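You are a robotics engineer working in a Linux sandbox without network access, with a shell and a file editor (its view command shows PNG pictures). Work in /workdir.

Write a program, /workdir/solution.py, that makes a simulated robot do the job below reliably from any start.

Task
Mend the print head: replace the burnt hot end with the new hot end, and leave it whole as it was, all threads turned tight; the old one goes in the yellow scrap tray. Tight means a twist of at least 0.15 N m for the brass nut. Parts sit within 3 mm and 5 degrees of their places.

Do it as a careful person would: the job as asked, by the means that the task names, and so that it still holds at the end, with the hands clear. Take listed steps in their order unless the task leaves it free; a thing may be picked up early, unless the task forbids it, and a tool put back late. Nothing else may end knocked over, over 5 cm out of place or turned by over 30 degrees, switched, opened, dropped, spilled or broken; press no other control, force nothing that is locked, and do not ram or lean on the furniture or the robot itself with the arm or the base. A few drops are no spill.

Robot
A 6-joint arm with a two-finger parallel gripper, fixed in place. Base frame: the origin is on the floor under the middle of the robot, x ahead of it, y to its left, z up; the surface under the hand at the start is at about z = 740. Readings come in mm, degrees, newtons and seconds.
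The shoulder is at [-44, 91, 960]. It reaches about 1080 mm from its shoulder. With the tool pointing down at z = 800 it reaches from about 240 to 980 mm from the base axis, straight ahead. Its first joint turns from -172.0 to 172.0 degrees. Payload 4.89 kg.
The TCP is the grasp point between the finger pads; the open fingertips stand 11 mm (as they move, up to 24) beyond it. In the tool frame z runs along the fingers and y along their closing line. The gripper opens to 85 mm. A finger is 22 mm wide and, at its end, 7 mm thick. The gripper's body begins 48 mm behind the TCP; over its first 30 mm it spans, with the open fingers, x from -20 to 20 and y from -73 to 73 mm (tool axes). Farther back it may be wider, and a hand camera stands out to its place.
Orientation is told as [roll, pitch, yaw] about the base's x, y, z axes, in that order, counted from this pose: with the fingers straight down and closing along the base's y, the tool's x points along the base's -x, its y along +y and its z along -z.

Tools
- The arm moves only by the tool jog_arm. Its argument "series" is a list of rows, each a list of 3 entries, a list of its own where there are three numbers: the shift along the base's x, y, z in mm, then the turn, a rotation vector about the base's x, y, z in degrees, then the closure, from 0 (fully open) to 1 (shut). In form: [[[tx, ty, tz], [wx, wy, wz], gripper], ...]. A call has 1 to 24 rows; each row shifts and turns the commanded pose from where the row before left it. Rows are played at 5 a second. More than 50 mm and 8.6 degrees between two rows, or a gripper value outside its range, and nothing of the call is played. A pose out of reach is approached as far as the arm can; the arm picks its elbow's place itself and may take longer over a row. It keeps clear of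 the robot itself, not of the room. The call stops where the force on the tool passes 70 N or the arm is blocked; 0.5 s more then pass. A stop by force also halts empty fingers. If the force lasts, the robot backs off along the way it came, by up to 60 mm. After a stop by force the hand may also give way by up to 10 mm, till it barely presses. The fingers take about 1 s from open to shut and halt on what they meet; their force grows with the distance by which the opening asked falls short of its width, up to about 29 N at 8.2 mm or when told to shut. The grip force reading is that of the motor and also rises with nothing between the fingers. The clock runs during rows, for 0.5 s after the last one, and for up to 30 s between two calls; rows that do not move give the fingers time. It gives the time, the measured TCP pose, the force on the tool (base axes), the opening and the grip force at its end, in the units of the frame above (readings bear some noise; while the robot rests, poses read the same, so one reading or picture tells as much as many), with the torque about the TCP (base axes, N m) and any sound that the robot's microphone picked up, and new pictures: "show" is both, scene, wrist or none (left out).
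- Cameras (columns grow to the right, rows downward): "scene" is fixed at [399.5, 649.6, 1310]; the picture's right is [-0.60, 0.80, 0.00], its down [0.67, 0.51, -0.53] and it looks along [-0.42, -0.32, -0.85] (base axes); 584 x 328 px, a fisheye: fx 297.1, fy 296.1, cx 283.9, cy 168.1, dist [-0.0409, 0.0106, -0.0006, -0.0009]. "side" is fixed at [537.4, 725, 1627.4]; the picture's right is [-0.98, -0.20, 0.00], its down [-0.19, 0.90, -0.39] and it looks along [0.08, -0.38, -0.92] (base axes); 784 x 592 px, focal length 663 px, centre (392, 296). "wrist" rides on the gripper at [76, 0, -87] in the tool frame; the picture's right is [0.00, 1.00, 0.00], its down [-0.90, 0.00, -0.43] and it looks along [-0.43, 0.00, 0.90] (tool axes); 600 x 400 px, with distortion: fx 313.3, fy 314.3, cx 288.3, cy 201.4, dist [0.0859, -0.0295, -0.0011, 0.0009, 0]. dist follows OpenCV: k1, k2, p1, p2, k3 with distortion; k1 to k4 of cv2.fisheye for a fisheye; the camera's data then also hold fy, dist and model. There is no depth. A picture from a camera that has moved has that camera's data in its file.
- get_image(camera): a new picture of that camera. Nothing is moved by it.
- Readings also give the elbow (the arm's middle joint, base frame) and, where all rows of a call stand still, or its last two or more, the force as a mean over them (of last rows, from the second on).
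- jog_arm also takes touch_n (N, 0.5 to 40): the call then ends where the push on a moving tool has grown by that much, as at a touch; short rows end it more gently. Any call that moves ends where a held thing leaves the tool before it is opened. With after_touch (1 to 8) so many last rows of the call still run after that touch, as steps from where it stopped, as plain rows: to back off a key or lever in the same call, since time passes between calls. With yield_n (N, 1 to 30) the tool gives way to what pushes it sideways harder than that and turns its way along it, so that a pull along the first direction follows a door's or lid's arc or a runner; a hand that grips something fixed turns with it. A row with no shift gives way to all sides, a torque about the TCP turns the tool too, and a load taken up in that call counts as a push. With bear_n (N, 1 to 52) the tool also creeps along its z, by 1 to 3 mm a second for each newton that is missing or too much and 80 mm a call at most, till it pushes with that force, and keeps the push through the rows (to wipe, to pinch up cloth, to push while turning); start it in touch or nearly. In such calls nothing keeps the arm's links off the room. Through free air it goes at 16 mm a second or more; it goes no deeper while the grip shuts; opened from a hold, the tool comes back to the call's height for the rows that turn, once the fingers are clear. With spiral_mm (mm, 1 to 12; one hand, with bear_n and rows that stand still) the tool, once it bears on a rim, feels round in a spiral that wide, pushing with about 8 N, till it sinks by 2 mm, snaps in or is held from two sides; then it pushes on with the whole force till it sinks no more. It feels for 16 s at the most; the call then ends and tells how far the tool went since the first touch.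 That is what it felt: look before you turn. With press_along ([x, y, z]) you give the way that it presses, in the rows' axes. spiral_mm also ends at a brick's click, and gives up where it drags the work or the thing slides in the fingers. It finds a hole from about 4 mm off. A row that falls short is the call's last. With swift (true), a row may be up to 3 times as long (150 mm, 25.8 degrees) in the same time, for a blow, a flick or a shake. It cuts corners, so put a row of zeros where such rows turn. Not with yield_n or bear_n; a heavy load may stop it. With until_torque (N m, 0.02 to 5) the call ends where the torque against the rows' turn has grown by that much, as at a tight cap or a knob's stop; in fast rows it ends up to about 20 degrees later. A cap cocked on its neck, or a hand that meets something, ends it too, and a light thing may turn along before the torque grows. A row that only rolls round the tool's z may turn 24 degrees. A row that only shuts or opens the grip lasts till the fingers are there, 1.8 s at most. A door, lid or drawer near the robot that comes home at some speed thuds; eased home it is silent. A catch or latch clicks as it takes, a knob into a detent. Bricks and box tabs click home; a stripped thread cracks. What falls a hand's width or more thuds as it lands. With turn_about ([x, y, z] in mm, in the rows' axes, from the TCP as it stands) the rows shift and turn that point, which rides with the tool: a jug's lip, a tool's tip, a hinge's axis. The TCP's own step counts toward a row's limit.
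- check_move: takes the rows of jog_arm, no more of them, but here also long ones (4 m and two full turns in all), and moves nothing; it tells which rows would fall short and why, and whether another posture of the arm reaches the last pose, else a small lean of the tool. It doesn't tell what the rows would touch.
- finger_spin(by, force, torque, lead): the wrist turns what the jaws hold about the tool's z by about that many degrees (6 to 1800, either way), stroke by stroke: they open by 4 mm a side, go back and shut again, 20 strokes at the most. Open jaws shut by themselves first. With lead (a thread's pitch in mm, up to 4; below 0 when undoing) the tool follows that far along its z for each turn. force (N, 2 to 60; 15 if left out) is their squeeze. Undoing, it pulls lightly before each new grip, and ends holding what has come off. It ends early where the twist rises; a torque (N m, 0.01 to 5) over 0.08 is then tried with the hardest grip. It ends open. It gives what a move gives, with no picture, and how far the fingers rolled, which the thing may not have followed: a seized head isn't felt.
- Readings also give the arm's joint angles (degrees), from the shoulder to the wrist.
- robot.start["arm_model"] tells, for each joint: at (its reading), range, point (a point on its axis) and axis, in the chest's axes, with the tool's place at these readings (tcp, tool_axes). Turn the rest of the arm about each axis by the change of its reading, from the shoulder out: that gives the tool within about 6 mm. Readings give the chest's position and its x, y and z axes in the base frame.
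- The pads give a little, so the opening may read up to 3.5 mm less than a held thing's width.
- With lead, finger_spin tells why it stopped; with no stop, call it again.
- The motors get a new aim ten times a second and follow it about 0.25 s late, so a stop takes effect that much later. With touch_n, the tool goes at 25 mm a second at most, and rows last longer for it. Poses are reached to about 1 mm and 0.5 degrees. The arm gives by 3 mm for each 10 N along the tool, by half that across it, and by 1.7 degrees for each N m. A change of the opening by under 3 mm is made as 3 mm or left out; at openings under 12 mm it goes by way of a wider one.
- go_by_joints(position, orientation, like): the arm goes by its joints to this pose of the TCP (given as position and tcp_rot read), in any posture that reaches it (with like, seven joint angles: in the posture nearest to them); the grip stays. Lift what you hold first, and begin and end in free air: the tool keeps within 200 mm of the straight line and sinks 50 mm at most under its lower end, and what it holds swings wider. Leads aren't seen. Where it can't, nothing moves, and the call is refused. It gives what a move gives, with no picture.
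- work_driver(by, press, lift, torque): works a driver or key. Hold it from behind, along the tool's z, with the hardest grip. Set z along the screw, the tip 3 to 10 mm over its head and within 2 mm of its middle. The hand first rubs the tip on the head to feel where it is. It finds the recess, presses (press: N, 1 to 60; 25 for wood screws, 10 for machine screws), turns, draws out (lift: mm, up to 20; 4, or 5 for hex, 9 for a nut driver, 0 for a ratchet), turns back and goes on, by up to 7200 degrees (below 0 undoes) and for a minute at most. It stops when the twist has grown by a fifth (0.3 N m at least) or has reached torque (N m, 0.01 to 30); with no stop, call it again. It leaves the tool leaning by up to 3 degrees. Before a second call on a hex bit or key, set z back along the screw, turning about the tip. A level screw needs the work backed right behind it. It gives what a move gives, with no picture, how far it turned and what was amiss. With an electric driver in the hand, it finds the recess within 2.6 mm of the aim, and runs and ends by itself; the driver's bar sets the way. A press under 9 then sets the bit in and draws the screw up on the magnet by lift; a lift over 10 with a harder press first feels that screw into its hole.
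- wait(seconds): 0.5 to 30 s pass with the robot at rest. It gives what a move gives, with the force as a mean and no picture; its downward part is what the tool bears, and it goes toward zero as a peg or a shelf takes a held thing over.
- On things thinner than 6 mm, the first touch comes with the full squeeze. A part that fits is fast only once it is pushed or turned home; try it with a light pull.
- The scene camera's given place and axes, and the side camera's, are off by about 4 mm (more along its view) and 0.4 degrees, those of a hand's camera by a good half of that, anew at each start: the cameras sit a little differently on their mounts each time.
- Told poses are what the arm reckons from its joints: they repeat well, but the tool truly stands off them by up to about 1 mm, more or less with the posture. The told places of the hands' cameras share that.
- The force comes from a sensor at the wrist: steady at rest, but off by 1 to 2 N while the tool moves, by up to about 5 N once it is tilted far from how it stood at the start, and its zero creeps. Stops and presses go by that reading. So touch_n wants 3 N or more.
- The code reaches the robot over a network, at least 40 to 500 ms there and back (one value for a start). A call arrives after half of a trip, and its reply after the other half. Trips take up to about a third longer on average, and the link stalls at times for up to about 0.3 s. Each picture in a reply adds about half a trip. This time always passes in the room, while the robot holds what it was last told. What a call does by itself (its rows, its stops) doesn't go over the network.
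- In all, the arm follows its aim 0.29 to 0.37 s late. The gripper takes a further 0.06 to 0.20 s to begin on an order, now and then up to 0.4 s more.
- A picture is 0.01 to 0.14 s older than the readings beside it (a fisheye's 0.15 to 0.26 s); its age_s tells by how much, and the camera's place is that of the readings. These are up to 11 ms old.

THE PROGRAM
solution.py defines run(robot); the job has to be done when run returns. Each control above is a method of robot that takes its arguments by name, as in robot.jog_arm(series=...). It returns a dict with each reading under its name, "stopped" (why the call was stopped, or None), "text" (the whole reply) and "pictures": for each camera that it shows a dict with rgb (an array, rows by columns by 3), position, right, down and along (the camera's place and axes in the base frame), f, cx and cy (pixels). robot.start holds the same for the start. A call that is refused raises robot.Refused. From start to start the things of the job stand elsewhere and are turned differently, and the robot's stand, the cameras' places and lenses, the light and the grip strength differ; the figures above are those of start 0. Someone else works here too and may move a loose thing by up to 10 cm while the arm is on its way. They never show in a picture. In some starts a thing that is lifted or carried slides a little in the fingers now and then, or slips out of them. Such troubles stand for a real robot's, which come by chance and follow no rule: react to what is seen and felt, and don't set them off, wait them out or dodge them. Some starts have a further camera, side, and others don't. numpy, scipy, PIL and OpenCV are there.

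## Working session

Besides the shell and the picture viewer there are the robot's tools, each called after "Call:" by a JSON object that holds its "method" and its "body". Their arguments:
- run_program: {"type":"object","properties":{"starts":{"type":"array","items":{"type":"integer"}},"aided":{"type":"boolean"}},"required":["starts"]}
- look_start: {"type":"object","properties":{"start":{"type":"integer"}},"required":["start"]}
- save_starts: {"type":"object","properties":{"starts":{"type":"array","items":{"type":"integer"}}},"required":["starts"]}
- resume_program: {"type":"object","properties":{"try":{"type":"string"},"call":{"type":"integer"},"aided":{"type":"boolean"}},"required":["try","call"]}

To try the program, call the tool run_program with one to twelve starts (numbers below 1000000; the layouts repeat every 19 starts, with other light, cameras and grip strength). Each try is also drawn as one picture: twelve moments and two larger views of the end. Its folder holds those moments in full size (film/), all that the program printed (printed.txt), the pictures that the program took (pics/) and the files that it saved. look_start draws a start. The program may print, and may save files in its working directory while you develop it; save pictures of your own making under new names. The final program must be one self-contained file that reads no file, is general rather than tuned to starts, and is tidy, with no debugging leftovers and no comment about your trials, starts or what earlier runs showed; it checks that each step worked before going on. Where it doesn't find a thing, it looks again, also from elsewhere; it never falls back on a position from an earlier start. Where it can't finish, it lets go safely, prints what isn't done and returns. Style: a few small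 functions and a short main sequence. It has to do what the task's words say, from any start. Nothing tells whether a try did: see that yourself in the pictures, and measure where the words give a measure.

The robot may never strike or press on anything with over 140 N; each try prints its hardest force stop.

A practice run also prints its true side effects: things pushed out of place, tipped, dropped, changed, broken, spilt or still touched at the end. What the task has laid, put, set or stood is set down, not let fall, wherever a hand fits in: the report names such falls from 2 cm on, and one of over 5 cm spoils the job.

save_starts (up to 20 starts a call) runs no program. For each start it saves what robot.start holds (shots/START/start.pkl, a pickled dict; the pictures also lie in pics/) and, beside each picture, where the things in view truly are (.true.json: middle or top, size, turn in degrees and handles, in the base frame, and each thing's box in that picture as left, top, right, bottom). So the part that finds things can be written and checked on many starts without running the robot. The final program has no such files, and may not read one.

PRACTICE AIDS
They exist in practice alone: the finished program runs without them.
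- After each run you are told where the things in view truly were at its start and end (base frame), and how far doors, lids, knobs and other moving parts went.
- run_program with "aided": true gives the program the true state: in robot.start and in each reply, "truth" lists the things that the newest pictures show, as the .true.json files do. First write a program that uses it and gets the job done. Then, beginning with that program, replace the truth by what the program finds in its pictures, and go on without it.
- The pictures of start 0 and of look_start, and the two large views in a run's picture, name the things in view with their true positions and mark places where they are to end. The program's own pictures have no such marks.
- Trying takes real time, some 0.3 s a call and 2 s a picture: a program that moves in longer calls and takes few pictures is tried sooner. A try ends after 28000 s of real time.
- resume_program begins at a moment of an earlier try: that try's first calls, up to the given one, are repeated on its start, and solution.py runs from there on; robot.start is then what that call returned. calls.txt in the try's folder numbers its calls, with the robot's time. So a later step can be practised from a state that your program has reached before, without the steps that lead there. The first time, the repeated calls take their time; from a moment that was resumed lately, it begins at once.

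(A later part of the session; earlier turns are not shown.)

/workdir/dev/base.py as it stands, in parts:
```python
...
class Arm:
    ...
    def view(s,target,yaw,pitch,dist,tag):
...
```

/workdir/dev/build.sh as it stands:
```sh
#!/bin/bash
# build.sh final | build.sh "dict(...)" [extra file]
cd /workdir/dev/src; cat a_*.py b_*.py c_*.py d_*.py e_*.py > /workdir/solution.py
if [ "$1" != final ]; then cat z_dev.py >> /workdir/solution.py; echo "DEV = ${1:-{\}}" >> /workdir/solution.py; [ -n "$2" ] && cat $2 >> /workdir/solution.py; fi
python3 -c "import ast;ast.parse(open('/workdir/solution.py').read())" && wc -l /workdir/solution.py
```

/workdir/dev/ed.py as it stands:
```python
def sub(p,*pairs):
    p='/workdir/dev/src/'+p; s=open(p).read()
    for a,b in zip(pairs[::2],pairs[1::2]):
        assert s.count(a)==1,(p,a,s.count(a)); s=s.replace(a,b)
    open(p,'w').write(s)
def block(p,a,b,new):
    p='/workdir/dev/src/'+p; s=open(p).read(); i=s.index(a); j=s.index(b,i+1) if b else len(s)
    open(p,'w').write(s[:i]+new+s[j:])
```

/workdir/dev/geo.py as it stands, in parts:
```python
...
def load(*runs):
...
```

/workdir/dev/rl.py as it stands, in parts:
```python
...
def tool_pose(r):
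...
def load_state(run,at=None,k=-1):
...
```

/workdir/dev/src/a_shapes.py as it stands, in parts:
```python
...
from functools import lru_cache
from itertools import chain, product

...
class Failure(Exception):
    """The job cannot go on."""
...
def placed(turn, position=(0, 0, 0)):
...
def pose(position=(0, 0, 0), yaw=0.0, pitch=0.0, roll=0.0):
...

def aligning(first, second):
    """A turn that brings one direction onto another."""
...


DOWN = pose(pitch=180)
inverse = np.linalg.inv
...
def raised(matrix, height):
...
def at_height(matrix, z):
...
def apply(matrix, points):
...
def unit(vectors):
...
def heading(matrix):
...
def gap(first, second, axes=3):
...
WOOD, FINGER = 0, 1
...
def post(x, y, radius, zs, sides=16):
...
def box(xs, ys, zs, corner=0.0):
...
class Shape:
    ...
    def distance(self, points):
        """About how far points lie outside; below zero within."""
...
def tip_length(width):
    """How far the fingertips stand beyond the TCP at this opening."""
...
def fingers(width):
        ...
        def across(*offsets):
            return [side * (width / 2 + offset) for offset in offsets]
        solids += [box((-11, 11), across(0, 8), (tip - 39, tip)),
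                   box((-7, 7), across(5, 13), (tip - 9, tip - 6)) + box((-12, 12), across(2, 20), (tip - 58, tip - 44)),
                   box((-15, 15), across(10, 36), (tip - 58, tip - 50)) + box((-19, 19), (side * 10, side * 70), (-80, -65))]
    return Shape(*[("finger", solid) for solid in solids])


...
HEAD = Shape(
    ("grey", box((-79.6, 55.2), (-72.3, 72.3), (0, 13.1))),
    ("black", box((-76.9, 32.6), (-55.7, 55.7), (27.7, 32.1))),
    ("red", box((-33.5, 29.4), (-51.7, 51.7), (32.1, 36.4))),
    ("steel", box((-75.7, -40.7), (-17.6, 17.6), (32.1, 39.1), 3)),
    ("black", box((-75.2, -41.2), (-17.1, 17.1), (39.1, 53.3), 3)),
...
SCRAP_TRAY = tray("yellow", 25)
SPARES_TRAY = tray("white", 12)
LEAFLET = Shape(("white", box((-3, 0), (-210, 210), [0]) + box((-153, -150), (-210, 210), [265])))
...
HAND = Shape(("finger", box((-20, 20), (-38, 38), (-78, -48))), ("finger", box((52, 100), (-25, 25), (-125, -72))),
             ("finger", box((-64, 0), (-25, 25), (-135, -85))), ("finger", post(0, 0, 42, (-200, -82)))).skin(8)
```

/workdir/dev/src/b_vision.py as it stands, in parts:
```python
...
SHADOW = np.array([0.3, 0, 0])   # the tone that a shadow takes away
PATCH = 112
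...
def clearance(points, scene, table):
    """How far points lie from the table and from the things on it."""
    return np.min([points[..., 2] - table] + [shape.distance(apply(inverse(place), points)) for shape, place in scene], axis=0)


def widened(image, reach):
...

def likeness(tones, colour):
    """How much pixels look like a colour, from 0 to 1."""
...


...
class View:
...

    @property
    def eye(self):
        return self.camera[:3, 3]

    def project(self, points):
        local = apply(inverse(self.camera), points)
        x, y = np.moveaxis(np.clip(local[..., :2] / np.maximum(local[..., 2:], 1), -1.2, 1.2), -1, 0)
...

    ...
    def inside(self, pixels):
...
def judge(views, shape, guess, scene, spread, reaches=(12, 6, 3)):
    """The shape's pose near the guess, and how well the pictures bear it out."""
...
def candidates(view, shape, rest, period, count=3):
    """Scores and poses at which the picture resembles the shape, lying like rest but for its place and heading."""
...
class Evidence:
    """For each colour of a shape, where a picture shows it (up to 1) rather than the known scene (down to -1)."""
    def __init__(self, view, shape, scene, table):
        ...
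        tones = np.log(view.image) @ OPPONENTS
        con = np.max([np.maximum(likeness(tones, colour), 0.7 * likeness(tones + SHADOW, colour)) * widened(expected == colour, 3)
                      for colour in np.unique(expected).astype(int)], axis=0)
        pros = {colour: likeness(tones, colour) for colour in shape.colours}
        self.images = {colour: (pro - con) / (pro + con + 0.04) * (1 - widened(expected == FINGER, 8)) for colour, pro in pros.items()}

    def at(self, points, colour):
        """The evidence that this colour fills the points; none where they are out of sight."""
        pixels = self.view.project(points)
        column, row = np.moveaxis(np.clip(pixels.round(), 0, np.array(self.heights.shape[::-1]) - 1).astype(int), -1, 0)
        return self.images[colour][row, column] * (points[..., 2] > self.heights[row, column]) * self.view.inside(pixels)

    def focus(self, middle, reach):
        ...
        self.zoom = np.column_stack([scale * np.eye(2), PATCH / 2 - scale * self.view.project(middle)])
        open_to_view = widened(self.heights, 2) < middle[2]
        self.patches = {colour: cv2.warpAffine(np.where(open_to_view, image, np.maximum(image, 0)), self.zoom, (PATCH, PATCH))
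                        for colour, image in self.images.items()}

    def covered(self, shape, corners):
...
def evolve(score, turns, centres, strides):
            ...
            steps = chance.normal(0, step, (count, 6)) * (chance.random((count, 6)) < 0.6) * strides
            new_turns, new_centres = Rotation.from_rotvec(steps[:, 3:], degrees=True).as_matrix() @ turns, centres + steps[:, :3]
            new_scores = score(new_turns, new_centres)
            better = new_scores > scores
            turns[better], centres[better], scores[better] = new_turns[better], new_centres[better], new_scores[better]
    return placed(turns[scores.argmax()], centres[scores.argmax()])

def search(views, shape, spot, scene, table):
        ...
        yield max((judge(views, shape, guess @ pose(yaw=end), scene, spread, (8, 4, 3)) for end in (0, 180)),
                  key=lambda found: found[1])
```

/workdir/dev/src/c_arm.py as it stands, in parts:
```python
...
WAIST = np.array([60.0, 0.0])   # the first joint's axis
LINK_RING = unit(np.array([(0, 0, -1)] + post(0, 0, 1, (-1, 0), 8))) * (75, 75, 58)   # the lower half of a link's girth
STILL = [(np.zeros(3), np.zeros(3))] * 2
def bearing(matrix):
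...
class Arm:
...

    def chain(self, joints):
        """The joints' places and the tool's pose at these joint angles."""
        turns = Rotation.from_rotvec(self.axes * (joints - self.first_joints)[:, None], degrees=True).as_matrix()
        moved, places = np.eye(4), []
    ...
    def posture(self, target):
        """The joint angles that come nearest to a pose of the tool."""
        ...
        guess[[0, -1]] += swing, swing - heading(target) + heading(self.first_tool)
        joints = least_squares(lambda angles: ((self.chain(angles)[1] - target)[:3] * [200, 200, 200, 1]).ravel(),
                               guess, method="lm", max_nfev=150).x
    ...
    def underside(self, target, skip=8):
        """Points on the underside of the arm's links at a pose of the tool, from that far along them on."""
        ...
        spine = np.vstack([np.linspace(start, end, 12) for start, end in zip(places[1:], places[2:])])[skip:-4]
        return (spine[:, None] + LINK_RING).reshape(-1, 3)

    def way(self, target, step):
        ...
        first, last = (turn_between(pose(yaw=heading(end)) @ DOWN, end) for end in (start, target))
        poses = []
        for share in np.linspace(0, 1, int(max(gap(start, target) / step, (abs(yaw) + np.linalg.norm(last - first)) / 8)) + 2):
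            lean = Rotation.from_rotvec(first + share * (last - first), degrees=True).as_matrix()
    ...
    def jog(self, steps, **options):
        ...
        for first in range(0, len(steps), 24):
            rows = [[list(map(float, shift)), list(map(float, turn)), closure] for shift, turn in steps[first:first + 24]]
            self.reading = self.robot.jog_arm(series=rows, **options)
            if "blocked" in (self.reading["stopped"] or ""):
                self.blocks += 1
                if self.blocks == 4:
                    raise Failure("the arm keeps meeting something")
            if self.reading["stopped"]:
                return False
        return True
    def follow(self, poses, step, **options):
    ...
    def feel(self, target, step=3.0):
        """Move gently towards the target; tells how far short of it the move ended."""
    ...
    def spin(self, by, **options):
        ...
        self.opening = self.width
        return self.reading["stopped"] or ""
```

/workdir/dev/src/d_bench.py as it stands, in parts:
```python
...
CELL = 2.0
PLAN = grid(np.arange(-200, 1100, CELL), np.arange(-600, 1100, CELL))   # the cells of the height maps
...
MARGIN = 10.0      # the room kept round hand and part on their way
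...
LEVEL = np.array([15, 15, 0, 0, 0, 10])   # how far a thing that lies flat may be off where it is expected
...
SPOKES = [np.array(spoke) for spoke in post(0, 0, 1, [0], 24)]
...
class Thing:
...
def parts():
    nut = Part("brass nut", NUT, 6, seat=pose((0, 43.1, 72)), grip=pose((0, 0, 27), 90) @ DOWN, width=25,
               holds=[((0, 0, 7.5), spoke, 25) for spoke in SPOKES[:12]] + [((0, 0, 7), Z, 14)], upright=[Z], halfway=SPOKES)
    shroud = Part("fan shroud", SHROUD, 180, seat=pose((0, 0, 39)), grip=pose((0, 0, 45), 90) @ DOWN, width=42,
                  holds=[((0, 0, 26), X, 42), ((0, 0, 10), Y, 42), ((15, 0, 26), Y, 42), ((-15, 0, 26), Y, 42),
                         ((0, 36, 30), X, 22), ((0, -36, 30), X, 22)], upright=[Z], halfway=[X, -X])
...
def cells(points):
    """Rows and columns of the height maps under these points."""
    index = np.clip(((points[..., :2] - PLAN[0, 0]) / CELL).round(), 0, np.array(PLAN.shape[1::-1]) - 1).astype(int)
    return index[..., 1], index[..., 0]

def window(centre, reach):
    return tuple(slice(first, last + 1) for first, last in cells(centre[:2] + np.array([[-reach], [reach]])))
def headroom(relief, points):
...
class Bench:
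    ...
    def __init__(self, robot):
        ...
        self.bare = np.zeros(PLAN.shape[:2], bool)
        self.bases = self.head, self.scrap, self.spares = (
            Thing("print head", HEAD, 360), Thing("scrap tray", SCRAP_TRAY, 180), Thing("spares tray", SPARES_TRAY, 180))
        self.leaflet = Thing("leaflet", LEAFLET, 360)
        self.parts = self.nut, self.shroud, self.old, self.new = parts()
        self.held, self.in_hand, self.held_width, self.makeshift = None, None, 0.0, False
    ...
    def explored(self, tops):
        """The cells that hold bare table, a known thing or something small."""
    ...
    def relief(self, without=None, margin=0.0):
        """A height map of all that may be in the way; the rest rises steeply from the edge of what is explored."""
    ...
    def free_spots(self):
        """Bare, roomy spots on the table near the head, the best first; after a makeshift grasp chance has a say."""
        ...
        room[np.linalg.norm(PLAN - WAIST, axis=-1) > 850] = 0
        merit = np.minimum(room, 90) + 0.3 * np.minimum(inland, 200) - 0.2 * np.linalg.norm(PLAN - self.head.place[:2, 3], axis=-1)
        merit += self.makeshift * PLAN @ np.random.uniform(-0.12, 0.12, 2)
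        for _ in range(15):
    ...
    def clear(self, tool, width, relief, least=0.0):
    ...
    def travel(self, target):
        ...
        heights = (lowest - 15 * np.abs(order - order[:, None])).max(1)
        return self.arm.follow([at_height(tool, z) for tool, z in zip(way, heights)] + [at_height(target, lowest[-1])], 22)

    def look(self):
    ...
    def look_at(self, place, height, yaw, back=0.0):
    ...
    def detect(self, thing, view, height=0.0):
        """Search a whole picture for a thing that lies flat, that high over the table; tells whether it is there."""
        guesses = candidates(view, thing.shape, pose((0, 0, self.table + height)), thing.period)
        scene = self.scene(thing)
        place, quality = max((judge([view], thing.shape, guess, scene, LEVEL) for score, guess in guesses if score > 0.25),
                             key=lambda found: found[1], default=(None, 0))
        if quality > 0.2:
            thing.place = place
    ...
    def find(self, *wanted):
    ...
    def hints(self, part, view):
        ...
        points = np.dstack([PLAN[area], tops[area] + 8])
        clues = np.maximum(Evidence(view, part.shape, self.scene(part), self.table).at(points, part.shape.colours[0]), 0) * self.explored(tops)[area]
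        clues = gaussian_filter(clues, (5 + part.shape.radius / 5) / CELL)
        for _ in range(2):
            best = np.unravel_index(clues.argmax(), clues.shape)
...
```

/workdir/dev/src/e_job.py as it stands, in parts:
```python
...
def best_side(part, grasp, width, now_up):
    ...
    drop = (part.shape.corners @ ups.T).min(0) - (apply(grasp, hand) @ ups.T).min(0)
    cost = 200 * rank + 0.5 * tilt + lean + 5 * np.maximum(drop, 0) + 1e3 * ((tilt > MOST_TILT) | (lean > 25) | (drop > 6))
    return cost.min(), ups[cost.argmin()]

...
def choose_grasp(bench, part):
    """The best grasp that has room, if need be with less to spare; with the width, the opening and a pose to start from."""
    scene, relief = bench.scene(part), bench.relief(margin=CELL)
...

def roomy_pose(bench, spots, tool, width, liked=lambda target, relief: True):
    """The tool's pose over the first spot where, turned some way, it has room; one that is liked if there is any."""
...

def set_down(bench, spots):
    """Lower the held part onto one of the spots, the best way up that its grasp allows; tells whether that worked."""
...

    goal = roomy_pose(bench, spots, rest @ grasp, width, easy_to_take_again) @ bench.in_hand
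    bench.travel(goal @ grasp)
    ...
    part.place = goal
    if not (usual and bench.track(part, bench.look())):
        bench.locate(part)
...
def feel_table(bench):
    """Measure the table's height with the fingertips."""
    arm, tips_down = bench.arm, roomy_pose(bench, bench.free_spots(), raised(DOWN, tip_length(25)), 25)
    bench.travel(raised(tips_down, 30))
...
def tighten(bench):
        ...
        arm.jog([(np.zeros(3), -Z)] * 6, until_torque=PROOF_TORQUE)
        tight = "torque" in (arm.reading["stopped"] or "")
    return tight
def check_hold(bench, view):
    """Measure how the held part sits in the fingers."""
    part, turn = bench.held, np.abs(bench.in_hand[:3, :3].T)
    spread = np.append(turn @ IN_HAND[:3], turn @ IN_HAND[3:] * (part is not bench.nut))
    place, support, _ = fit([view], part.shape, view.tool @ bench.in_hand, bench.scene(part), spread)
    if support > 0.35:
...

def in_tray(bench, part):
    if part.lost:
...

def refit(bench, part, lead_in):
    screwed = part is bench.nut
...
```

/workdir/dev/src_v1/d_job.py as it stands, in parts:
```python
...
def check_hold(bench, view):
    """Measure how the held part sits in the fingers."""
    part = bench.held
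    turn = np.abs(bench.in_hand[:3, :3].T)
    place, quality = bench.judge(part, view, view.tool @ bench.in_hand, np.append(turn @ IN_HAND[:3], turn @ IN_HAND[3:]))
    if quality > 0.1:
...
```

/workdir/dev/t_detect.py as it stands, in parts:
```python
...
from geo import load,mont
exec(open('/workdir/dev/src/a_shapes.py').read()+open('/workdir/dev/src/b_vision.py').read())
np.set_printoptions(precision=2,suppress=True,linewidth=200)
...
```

```bash
cd /workdir/dev; ./ev 024_start10 | tail -16; python3 - <<'E'
import pickle
for r,nm in (('024_start10','leaflet'),('024_start2','spares tray')):
    L=pickle.load(open(f'/workdir/runs/{r}/views.pkl','rb'))
    o=None; out=[]
    for v in L:
        c=[(t['centre'][:2],t['yaw']) for t in v['truth'] if t['name']==nm]
        if c:
            if o and c[0]!=o[1]: out.append((o,v['n'],c[0]))
            o=(v['n'],c[0])
    print(out)
E
./lg 024_start10 232 256 "J \|hint\|PIC\|set_width" | cut -c1-110
```

```text
169 S 3 new (783,271,755|33 t0) q32,32 T 34 t0 err [0,0,0]
188   G 42 56 tilt 45 cost 23 up [0,0,1] lay 45
198 DROP ('shroud','refit') [842,178,827] 0.0
213 S 4 shroud (839,163,773|-87 t180) q49,49 T -87 t180 err [0,0,1]
213   G 42 56 tilt 40 cost 225 up [-1,0,0] lay 50
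239 S 5 shroud (838,141,761|-82 t90) q38,38 T -81 t90 err [-1,0,0]
239   G 42 56 tilt 45 cost 23 up [0,0,1] lay 45
255 MOVED leaflet [471,198,873] 137 -> [365,381,873] 138.0
264 S 6 shroud (380,532,761|-161 t90) q24,24 T 19 t90 err [0,0,0]
264   G 42 56 tilt 40 cost 25 up [0,0,1] lay 50
291 S 7 shroud (573,711,773|7 t180) q51,51 T 19 t90 err [176,174,-4]
291   G 42 56 tilt 40 cost 225 up [1,0,0] lay 50
315 S 8 shroud (844,108,761|98 t90) q38,38 T -81 t90 err [-1,1,0]
315   G 42 56 tilt 50 cost 20 up [0,0,1] lay 40
339 S 9 shroud (888,157,740|-80 t0) q [0,0] T -79 t0 err [-1,0,0]
354 MOVED leaflet [365,381,873] 138 -> [358,372,873] 141.0
[((239, ([471.0, 198.0], 137.0)), 256, ([365.0, 381.0], 138.0)), ((264, ([365.0, 381.0], 138.0)), 355, ([358.0, 372.0], 141.0))]
[((93, ([740.0, 405.0], 130.0)), 104, ([745.0, 385.0], 140.0)), ((170, ([745.0, 385.0], 140.0)), 196, ([748.0, 387.0], 140.0))]
232 look_at.travel t709 [871,101,844.7] [0.1,-0.1,143.2] F [-0.6,0,0.8] w 85.2  
234 look_at.travel t713 [834.6,96.4,843.5] [-0.2,0.2,53.4] F [0.3,0,0.1] w 85.2  
236 look_at.travel t717 [830.1,131.2,843.1] [0,0,-36.6] F [-0.5,-0.1,-0.1] w 85.2  
238 look_at.travel t721 [864.9,135.7,843] [0.1,0,-126.6] F [-0.6,-0.8,0.4] w 85.2  
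   ## search 5 fan shroud (838.3,141.1,761.5|-82 t90) q [0.38,0.38] true yaw -81 t90 err [-1.3,0.8,0.5] 4s
   ## grasp fan shroud w 42 56.0 tilt 45 cost 23 up [0,0,1] laytilt 45 1s
241 grab.travel t733 [851,111,822] [29.4,-8.7,23.4] F [1,0.9,-1] w 56.0  
242 grab.travel t736 [844.9,98.2,814.8] [0,-45.2,98.4] F [0.8,1.4,-0.9] w 56.0  
243 grab.settle t737 [844.3,99,804.5] [-0.2,-44.8,99] F [0.6,1,-1.1] w 56.0  
244 grab.feel t739 [841.7,112.5,791.3] [-0.2,-44.9,98.4] F [0.9,0.9,-0.5] w 56.0  
246 grab.take_hold t744 [845.6,91.4,819.6] [0,-45.2,98.3] F [1.1,1.4,-1.5] w 42.0  
247 set_down.travel t750 [585.1,309.8,878.7] [-20.5,-1,124.7] F [0.4,0,0.3] w 42.0  
248 set_down.travel t755 [401.7,472.6,893.2] [-13.7,32.3,139] F [-2,-0.4,1.1] w 42.0 STOP stopped in row 19: t
249 set_down.feel t761 [393.4,496.7,890.6] [-13.5,34.8,139.8] F [-2,-0.9,0.9] w 42.0 STOP stopped in row 21: t
251 set_down.let_go t764 [376.3,501.6,914.8] [-13.5,34.8,139.9] F [-1.5,-0.8,2] w 56.0  
252 set_down.locate t765 [376.3,501.7,954.8] [-13.5,34.8,139.9] F [-1.5,-1,1.7] w 56.0  
254 look_at.travel t768 [376.1,501.6,1000.2] [-13.5,34.8,139.9] F [-2.4,-1.2,0.8] w 85.2  
255 look_at.travel t773 [321.2,490.6,1000.8] [-0.1,0.1,61.8] F [-0.5,0,0.4] w 85.2  
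   ## MOVED leaflet [471,198,873] 137.0 -> [365,381,873] 138.0
```

```bash
cd /workdir/dev; grep -E "^(248|249) " /workdir/runs/024_start10/dev.txt | cut -c100-260; ./lg 024_start2 88 103 "J \|hint\|PIC" | cut -c1-110
cat > /tmp/a.py <<'E'
import sys; sys.path.insert(0,'/workdir/dev')
from rl import *
def T(p,r): return tool_pose(dict(position=p,tcp_rot=r))
run,n='024_start10',246
SS=pickle.load(open(f'/workdir/runs/{run}/states.pkl','rb'))
k=[i for i,s in enumerate(SS) if s['at']=='set_down' and s['n']==n][0]
B,S=load_state(run,None,k); lf=S['truth']['leaflet']; L=pose((*lf['centre'][:2],740),lf['yaw'])
rel=B.relief(B.held,MARGIN); print(run,lf['centre'],lf['yaw'],B.arm.joints, B.leaflet.place[:3,3], heading(B.leaflet.place))
for tool in (B.arm.tool,T([585.1,309.8,878.7],[-20.5,-1,124.7]),T([401.7,472.6,893.2],[-13.7,32.3,139])):
    j=B.arm.posture(tool); pl,t=B.arm.chain(j)
    print(np.round(tool[:3,3]).astype(int),np.round(j).astype(int),[np.round(apply(inverse(L),p)).astype(int).tolist() for p in pl[2:]],round(headroom(rel,B.arm.underside(tool))),round(headroom(rel,apply(tool,HAND))))
E
OMP_NUM_THREADS=1 python3 /tmp/a.py; grep -E "^ *(246|247|248|249)\b" /workdir/runs/024_start10/calls.txt | cut -c1-200
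```

```text
0 STOP stopped in row 19: the arm was blocked (forearm on something outside); 
STOP stopped in row 21: the arm was blocked (forearm on something outside); 
88 ra.travel t428 [586.2,564.9,861.8] [0.1,0,174.7] F [0.1,-0.5,-0.5] w 84.7  
89 ra.set_width t430 [586.2,564.9,861.8] [0.1,0,174.7] F [-0.1,-0.4,-0.4] w 55.9  
91 ra.settle t431 [584.9,562.2,864.5] [0.1,0,174.7] F [0.2,-0.2,-0.2] w 55.9  
92 ra.feel t434 [585.2,562.1,823.8] [0.1,0,174.7] F [-0.3,-0.5,0.3] w 55.9  
94 take_hold.set_width t437 [584.9,562.2,824] [-0.2,0,174.4] F [1,2.8,0.2] w 42.0  
95 grab.take_hold t439 [585.3,561.4,838.7] [0,0,174.5] F [0,-0.3,-0.5] w 42.0  
97 ## DROP ('fan shroud','put_aside') [771.3,342,821.1] 22.1
98 let_go.set_width t447 [771.1,341.8,820] [-0.3,-0.1,55.2] F [0.1,-0.1,0.2] w 55.9  
99 holding.let_go t449 [771.2,341.5,850.5] [-0.3,-0.1,55.2] F [0.2,-0.4,-0.5] w 55.9  
100 grab.locate t450 [770.8,341.6,890.5] [-0.3,-0.2,55.2] F [0,-0.4,-0.7] w 55.9  
101 locate.set_width t452 [770.8,341.6,890.6] [-0.3,-0.2,55.2] F [0.1,-0.2,-0.5] w 84.7  
102 look_at.travel t455 [770.9,341.5,1000.4] [-0.3,-0.2,55.2] F [0.4,0,-0.3] w 84.7  
103 look_at.travel t457 [734.9,324.7,999.7] [-0.2,0.1,25.7] F [0.4,-0.3,-0.1] w 84.7  
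   ## MOVED spares tray [740,405,746] 130.0 -> [745,385,746] 140.0
024_start10 [471.0, 198.0, 873.0] 137.0 [ -15.    56.7   58.4   93.4   49.4 -121.4] [536.16 270.35 740.  ] 46.37818447571196
[846  91 820] [ -15   57   58   93   49 -121] [[-145, 252, 454], [-458, 86, 287], [-399, -26, 287], [-425, -114, 179]] 56 59
[585 310 879] [  15   20  117  156   82 -109] [[93, 298, 619], [-50, 72, 332], [57, 4, 332], [1, -110, 272]] 9 155
[402 473 893] [ 54  23 113 149 122 -93] [[192, 260, 611], [224, -10, 329], [350, 5, 329], [310, -117, 270]] 32 174
246 744.0 s jog_arm
247 750.1 s jog_arm
248 755.2 s jog_arm
249 760.7 s jog_arm
```

```bash
cd /workdir/dev; ls /workdir/runs/024_start10/film; cat > /tmp/a.py <<'E'
import sys; sys.path.insert(0,'/workdir/dev')
from rl import *
def T(p,r): return tool_pose(dict(position=p,tcp_rot=r))
run,n='024_start10',246
SS=pickle.load(open(f'/workdir/runs/{run}/states.pkl','rb'))
k=[i for i,s in enumerate(SS) if s['at']=='set_down' and s['n']==n][0]
B,S=load_state(run,None,k); lf=S['truth']['leaflet']; L=pose((*lf['centre'][:2],740),lf['yaw'])
P=[]; B.arm.follow=lambda poses,step,**k: P.extend(poses)
B.travel(T([365,510,790],[0,45,160]))
for tool in P[::3]:
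    j=B.arm.posture(tool); pl,t=B.arm.chain(j)
    spine=np.vstack([np.linspace(a,b,30) for a,b in zip(pl[1:],pl[2:])]); d=LEAFLET.distance(apply(inverse(B.leaflet.place),spine))
    top=apply(B.leaflet.place,[(-150*s,y,265*s) for y in np.linspace(-210,210,43) for s in (1,.9,.8)]); D=np.linalg.norm(spine[:,None]-top,axis=-1).min(1)
    print(np.round(tool[:3,3]).astype(int),np.round(j).astype(int),np.round(apply(inverse(L),pl[3])).astype(int),'dist',round(D.min()),D.argmin())
print(B.arm.first_joints, B.arm.pivots)
E
OMP_NUM_THREADS=1 python3 /tmp/a.py
```

```text
00_0s.png
01_38s.png
02_62s.png
03_87s.png
04_285s.png
05_354s.png
06_417s.png
07_516s.png
08_648s.png
09_804s.png
10_994s.png
11_1227s.png
[846  91 826] [ -15   56   58   93   49 -121] [-458   86  294] dist 183 46
[812 121 828] [ -13   49   72  107   52 -120] [-398   89  296] dist 152 89
[779 150 834] [ -10   43   83  119   54 -119] [-340   92  302] dist 99 84
[745 179 854] [  -7   36   92  128   58 -119] [-283   93  319] dist 67 77
[711 208 871] [  -4   31  100  136   62 -118] [-229   92  333] dist 68 71
[678 237 875] [   1   27  106  144   66 -117] [-176   90  333] dist 68 72
[644 267 880] [   6   23  111  151   72 -116] [-125   85  333] dist 68 71
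[611 296 885] [  11   21  115  157   79 -115] [-75  78 333] dist 68 70
[577 325 891] [  18   19  118  161   86 -114] [-26  69 333] dist 68 68
[544 354 896] [  25   18  120  163   94 -113] [ 23  56 333] dist 68 63
[510 383 888] [  32   20  120  165  102 -112] [ 72  42 320] dist 56 59
[477 413 892] [  40   20  119  164  110 -110] [122  27 319] dist 60 59
[443 442 893] [  47   22  117  160  118 -108] [174  10 316] dist 65 69
[410 471 897] [  54   24  114  155  126 -105] [227  -6 316] dist 77 59
[376 500 867] [  61   30  111  151  133 -102] [281 -22 286] dist 93 56
[-22.5   1.3 111.3 112.6  90.1 -22.4] [[  60.     0.   960. ]
 [ 112.9  127.5  960. ]
 [  71.6    2.8 1384.9]
 [ 405.8 -135.8 1234. ]
 [ 454.5  -18.5 1234. ]
 [ 546.7  -56.9 1133.9]]
```

```bash
cd /workdir/dev; cat > /tmp/a.py <<'E'
import sys,re; sys.path.insert(0,'/workdir/dev')
from rl import *
def T(p,r): return tool_pose(dict(position=p,tcp_rot=r))
for run in sorted(glob.glob('/workdir/runs/019_*')+glob.glob('/workdir/runs/020_*')+glob.glob('/workdir/runs/024_*')+glob.glob('/workdir/runs/023_*12')):
    run=run.split('/')[-1]; B,S=load_state(run,None,0); lf=S['truth']['leaflet']; P=pose((*lf['centre'][:2],740),lf['yaw']-90)@pose((96.5,0,0))
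    top=apply(P,[(-150*s,y,265*s) for y in np.linspace(-210,210,43) for s in np.linspace(1,.4,13)]); best={}; seen=set()
    for line in open(f'/workdir/runs/{run}/dev.txt'):
        if 'MOVED leaflet' in line: break
        m=re.match(r'(\d+) (\S+) t\d+ (\[.*?\]) (\[.*?\])',line)
        if not m: continue
        p,r=eval(m[3]),eval(m[4]); key=tuple(np.round(np.array(p+r)/8))
        if key in seen: continue
        seen.add(key); pl,_=B.arm.chain(B.arm.posture(T(p,r)))
        for i,(a,b) in enumerate(zip(pl[1:],pl[2:])):
            d=np.linalg.norm(np.linspace(a,b,20)[:,None]-top,axis=-1).min(); k=min(i,2)
            if k not in best or d<best[k][0]: best[k]=(round(d),m[2].split('.')[0][:5]+m[1])
    print(run.replace('_start','_'),*[f"{d}{n}" for d,n in best.values()],end='; ')
E
OMP_NUM_THREADS=1 python3 /tmp/a.py
```

```text
019_32 134refit114 147refit81 170refit81; 019_33 147refit94 115refit77 159refit77; 019_34 208scrap79 111scrap79 114put_a61; 019_35 151put_a50 136refit74 173refit86; 019_36 155get_r8 94refit96 139refit96; 019_37 74refit201 117refit256 133refit111; 019_5 133get_r8 120refit73 156refit73; 019_8 159get_r13 107refit80 137put_a29; 020_0 151refit215 123refit199 150refit208; 020_1 88refit220 110refit220 191refit153; 020_2 85put_a117 71refit343 77refit343; 020_3 148get_r8 124get_r8 173put_a44; 020_4 146get_r9 93refit195 113refit195; 020_7 69refit251 146refit251 194refit139; 023_12 98refit250 94refit297 146refit344; 024_10 134put_a71 70refit247 68refit247; 024_11 99refit145 70refit201 109refit206; 024_2 121refit323 72put_a81 72put_a81; 024_7 136refit189 140scrap119 136scrap119; 
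```

```bash
cd /workdir/dev; cat > /tmp/e.py <<'E'
exec(open('ed.py').read())
sub('a_shapes.py','import chain, product','import chain, islice, product')
sub('c_arm.py','''LINK_RING = unit(np.array([(0, 0, -1)] + post(0, 0, 1, (-1, 0), 8))) * (75, 75, 58)   # the lower half of a link's girth''',
'''LINK_GIRTH = 80 * unit(np.array([(0, 0, -1)] + post(0, 0, 1, (-2, -0.7, 0), 12)))   # its lower half''','LINK_RING).reshape','LINK_GIRTH).reshape')
sub('d_bench.py','skip=20','skip=16')
block('e_job.py','def roomy_pose','def set_down','''def roomy_poses(bench, spots, tool, width, liked=lambda target, relief: True):
    """The tool's poses over the spots, turned this way and that, at which it has room; the liked ones first."""
    relief, turns = bench.relief(bench.held, 2 * CELL), sorted(range(-165, 181, 15), key=abs)
    targets = [spot @ pose(yaw=bearing(spot) + turn) @ tool for spot in spots for turn in turns]
    for target in chain((target for target in targets if liked(target, relief)), targets):
        if bench.clear(target, width, relief, -8):
            yield target
    raise Failure("there is no room for the hand on the table")


''')
block('e_job.py','    goal = roomy_pose','    if not (usual','''    for target in islice(roomy_poses(bench, spots, rest @ grasp, width, easy_to_take_again), 0, None, 10):
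        bench.travel(target)
        if not holding(bench) or arm.feel(raised(target, -4), step=2) < 20:
            break
    if not holding(bench):
        return False
    let_go(bench)
    part.place = target @ bench.in_hand
''')
sub('e_job.py','''    arm, tips_down = bench.arm, roomy_pose(bench, bench.free_spots(), raised(DOWN, tip_length(25)), 25)''',
'''    arm, tips_down = bench.arm, next(roomy_poses(bench, bench.free_spots(), raised(DOWN, tip_length(25)), 25))''')
block('e_job.py','def in_tray','def refit','''def check_tray(bench):
    tray = bench.scrap
    if not bench.track(tray, bench.look_at(tray.place, 90, bearing(tray.place), 25)):
        bench.find(tray)


def in_tray(bench, part):
    if part.lost:
        bench.locate(part)
    else:
        check_tray(bench)
    return (np.abs(apply(inverse(bench.scrap.place) @ part.place, part.shape.corners)) < (65, 58, 35)).all()


def scrap(bench, part):
    if not bench.clear(raised(bench.head.place @ part.seat @ part.grip, HOVER), part.width, bench.relief()):
        part.grip, part.width = BY_THE_FINS, 22
    for _ in range(TRIES):
        if grab(bench, part):
            check_tray(bench)
            if holding(bench):
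                set_down(bench, [pose(apply(bench.scrap.place, (0, 0, TRAY_FLOOR)))])
        if in_tray(bench, part):
            return
    raise Failure(f"the {part.name} is not in the scrap tray")


''')
sub('e_job.py','''    part, turn = bench.held, np.abs(bench.in_hand[:3, :3].T)
    spread = np.append(turn @ IN_HAND[:3], turn @ IN_HAND[3:] * (part is not bench.nut))
''','''    part = bench.held
    spread = spread_in(bench.in_hand, IN_HAND * np.repeat([1, part is not bench.nut], 3))
''')
E
python3 /tmp/e.py; ./build.sh final; awk 'length>120{print FILENAME": "FNR": "length}' src/[a-e]_*.py | sed 's/src.//' | tr '\n' ' '; python3 -m pyflakes /workdir/solution.py 2>&1 | head
```

```text
1328 /workdir/solution.py
a_shapes.py: 194: 121 a_shapes.py: 195: 125 b_vision.py: 37: 127 b_vision.py: 242: 130 b_vision.py: 245: 135 b_vision.py: 251: 121 b_vision.py: 258: 126 b_vision.py: 281: 129 c_arm.py: 84: 127 c_arm.py: 86: 129 c_arm.py: 93: 122 d_bench.py: 45: 125 d_bench.py: 91: 121 d_bench.py: 131: 131 d_bench.py: 155: 123 d_bench.py: 195: 123 d_bench.py: 235: 149 e_job.py: 20: 123 e_job.py: 38: 124 
python3.13: No module named pyflakes
```

```bash
cd /workdir/dev; cat > /tmp/e.py <<'E'
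exec(open('ed.py').read())
sub('a_shapes.py','''        solids += [box((-11, 11), across(0, 8), (tip - 39, tip)),
                   box((-7, 7), across(5, 13), (tip - 9, tip - 6)) + box((-12, 12), across(2, 20), (tip - 58, tip - 44)),
                   box((-15, 15), across(10, 36), (tip - 58, tip - 50)) + box((-19, 19), (side * 10, side * 70), (-80, -65))]
''','''        solids += [
            box((-11, 11), across(0, 8), (tip - 39, tip)),
            box((-7, 7), across(5, 13), (tip - 9, tip - 6)) + box((-12, 12), across(2, 20), (tip - 58, tip - 44)),
            box((-15, 15), across(10, 36), (tip - 58, tip - 50)) + box((-19, 19), (side * 10, side * 70), (-80, -65))]
''')
sub('b_vision.py','''    return np.min([points[..., 2] - table] + [shape.distance(apply(inverse(place), points)) for shape, place in scene], axis=0)
''','''    distances = [shape.distance(apply(inverse(place), points)) for shape, place in scene]
    return np.min([points[..., 2] - table, *distances], axis=0)
''','''        con = np.max([np.maximum(likeness(tones, colour), 0.7 * likeness(tones + SHADOW, colour)) * widened(expected == colour, 3)
                      for colour in np.unique(expected).astype(int)], axis=0)
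        pros = {colour: likeness(tones, colour) for colour in shape.colours}
        self.images = {colour: (pro - con) / (pro + con + 0.04) * (1 - widened(expected == FINGER, 8)) for colour, pro in pros.items()}
''','''        con = np.max([np.maximum(likeness(tones, colour), 0.7 * likeness(tones + SHADOW, colour))
                      * widened(expected == colour, 3) for colour in np.unique(expected).astype(int)], axis=0)
        pros = {colour: likeness(tones, colour) for colour in shape.colours}
        in_sight = 1 - widened(expected == FINGER, 8)
        self.images = {colour: (pro - con) / (pro + con + 0.04) * in_sight for colour, pro in pros.items()}
''','''        column, row = np.moveaxis(np.clip(pixels.round(), 0, np.array(self.heights.shape[::-1]) - 1).astype(int), -1, 0)
        return self.images[colour][row, column] * (points[..., 2] > self.heights[row, column]) * self.view.inside(pixels)
''','''        index = nearest_cells(pixels, self.heights)
        return self.images[colour][index] * (points[..., 2] > self.heights[index]) * self.view.inside(pixels)
''','''        open_to_view = widened(self.heights, 2) < middle[2]
        self.patches = {colour: cv2.warpAffine(np.where(open_to_view, image, np.maximum(image, 0)), self.zoom, (PATCH, PATCH))
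                        for colour, image in self.images.items()}
''','''        least = np.where(widened(self.heights, 2) < middle[2], -1, 0).astype(np.float32)
        self.patches = {colour: cv2.warpAffine(np.maximum(image, least), self.zoom, (PATCH, PATCH))
                        for colour, image in self.images.items()}
''','''            new_turns, new_centres = Rotation.from_rotvec(steps[:, 3:], degrees=True).as_matrix() @ turns, centres + steps[:, :3]
''','''            new_turns, new_centres = rotation(steps[:, 3:]) @ turns, centres + steps[:, :3]
''','''            better = new_scores > scores
            turns[better], centres[better], scores[better] = new_turns[better], new_centres[better], new_scores[better]
''','''            won = new_scores > scores
            turns[won], centres[won], scores[won] = new_turns[won], new_centres[won], new_scores[won]
''','''def likeness(''','''def nearest_cells(places, image):
    """Rows and columns of the image's cells next to these (x, y) places."""
    index = np.clip(places.round(), 0, np.array(image.shape[1::-1]) - 1).astype(int)
    return index[..., 1], index[..., 0]


def likeness(''')
sub('a_shapes.py','''def aligning(''','''def rotation(vectors):
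    return Rotation.from_rotvec(vectors, degrees=True).as_matrix()


def aligning(''')
sub('c_arm.py','Rotation.from_rotvec(self.axes * (joints - self.first_joints)[:, None], degrees=True).as_matrix()','rotation(self.axes * (joints - self.first_joints)[:, None])')
block('c_arm.py','        poses = []\n','    def jog','''        count = int(max(gap(start, target) / step, (abs(yaw) + np.linalg.norm(last - first)) / 8)) + 2
        return [placed(rotation(first + share * (last - first)), (start + share * (target - start))[:3, 3])
                @ pose(yaw=heading(start) + share * yaw) @ DOWN for share in np.linspace(0, 1, count)]

''')
sub('c_arm.py','''            rows = [[list(map(float, shift)), list(map(float, turn)), closure] for shift, turn in steps[first:first + 24]]
''','''            rows = [[shift.tolist(), turn.tolist(), closure] for shift, turn in steps[first:first + 24]]
''','''            if "blocked" in (self.reading["stopped"] or ""):
''','''            if "blocked" in self.stop:
''','''            if self.reading["stopped"]:
''','''            if self.stop:
''','''        return self.reading["stopped"] or ""
''','''        return self.stop
''','''    def chain(self''','''    @property
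    def stop(self):
        """Why the last move ended early, if it did."""
        return self.reading["stopped"] or ""

    def chain(self''')
s=open('src/c_arm.py').read().replace('def chain(','def skeleton(').replace('self.chain(','self.skeleton('); open('src/c_arm.py','w').write(s)
block('d_bench.py','    index = np.clip(((points','def window','''    return nearest_cells((points[..., :2] - PLAN[0, 0]) / CELL, PLAN)


''')
sub('d_bench.py','''               holds=[((0, 0, 7.5), spoke, 25) for spoke in SPOKES[:12]] + [((0, 0, 7), Z, 14)], upright=[Z], halfway=SPOKES)
''','''               holds=[((0, 0, 7.5), spoke, 25) for spoke in SPOKES[:12]] + [((0, 0, 7), Z, 14)],
               upright=[Z], halfway=SPOKES)
''','''        self.bases = self.head, self.scrap, self.spares = (
            Thing("print head", HEAD, 360), Thing("scrap tray", SCRAP_TRAY, 180), Thing("spares tray", SPARES_TRAY, 180))
        self.leaflet = Thing("leaflet", LEAFLET, 360)
''','''        self.head, self.leaflet = Thing("print head", HEAD, 360), Thing("leaflet", LEAFLET, 360)
        self.scrap, self.spares = Thing("scrap tray", SCRAP_TRAY, 180), Thing("spares tray", SPARES_TRAY, 180)
        self.bases = self.head, self.scrap, self.spares
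''','''        merit = np.minimum(room, 90) + 0.3 * np.minimum(inland, 200) - 0.2 * np.linalg.norm(PLAN - self.head.place[:2, 3], axis=-1)
''','''        away = np.linalg.norm(PLAN - self.head.place[:2, 3], axis=-1)
        merit = np.minimum(room, 90) + 0.3 * np.minimum(inland, 200) - 0.2 * away
''','''        return self.arm.follow([at_height(tool, z) for tool, z in zip(way, heights)] + [at_height(target, lowest[-1])], 22)
''','''        self.arm.follow([*map(at_height, way, heights), at_height(target, lowest[-1])], 22)
''','''        guesses = candidates(view, thing.shape, pose((0, 0, self.table + height)), thing.period)
        scene = self.scene(thing)
        place, quality = max((judge([view], thing.shape, guess, scene, LEVEL) for score, guess in guesses if score > 0.25),
                             key=lambda found: found[1], default=(None, 0))
''','''        guesses = candidates(view, thing.shape, pose((0, 0, self.table + height)), thing.period)
        place, quality = max((judge([view], thing.shape, guess, self.scene(thing), LEVEL)
                              for score, guess in guesses if score > 0.25), key=itemgetter(1), default=(None, 0))
''','''        clues = np.maximum(Evidence(view, part.shape, self.scene(part), self.table).at(points, part.shape.colours[0]), 0) * self.explored(tops)[area]
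        clues = gaussian_filter(clues, (5 + part.shape.radius / 5) / CELL)
''','''        clues = Evidence(view, part.shape, self.scene(part), self.table).at(points, part.shape.colours[0])
        clues = gaussian_filter(np.maximum(clues, 0) * self.explored(tops)[area], (5 + part.shape.radius / 5) / CELL)
''')
sub('b_vision.py','''                  key=lambda found: found[1])''','''                  key=itemgetter(1))''')
sub('a_shapes.py','''import chain, islice, product
''','''import chain, islice, product
from operator import itemgetter
''')
sub('e_job.py','''    cost = 200 * rank + 0.5 * tilt + lean + 5 * np.maximum(drop, 0) + 1e3 * ((tilt > MOST_TILT) | (lean > 25) | (drop > 6))
''','''    unfit = (tilt > MOST_TILT) | (lean > 25) | (drop > 6)
    cost = 1e3 * unfit + 200 * rank + 0.5 * tilt + lean + 5 * np.maximum(drop, 0)
''','''"""The best grasp that has room, if need be with less to spare; with the width, the opening and a pose to start from."""''',
'''"""The best grasp that has room, with the part's width in it, the fingers' opening and a pose to start from."""''',
'''"torque" in (arm.reading["stopped"] or "")''','''"torque" in arm.stop''')
E
python3 /tmp/e.py; ./build.sh final; awk 'length>120{print FILENAME": "FNR": "$0}' src/[a-e]_*.py | sed 's/src.//'
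python3 - <<'E'
import ast,re
s=open('/workdir/solution.py').read(); t=ast.parse(s); names=set()
for n in ast.walk(t):
    if isinstance(n,(ast.FunctionDef,ast.ClassDef)): names.add(n.name)
    if isinstance(n,ast.Name) and isinstance(n.ctx,ast.Store): names.add(n.id)
    if isinstance(n,ast.alias): names.add(n.asname or n.name)
print([n for n in names if len(re.findall(r'\b'+n+r'\b',s))<2])
E
cd /workdir/dev; OMP_NUM_THREADS=1 python3 t_search.py 023_11:1 2>&1 | tail -3; ./build.sh
```

```text
1346 /workdir/solution.py
['run']
023_11:1 burnt 4s true t180| d1.3 z1.0 t0 y180 q0.16| d1.6 z1.2 t8 y-178 q0.16|
1463 /workdir/solution.py
```

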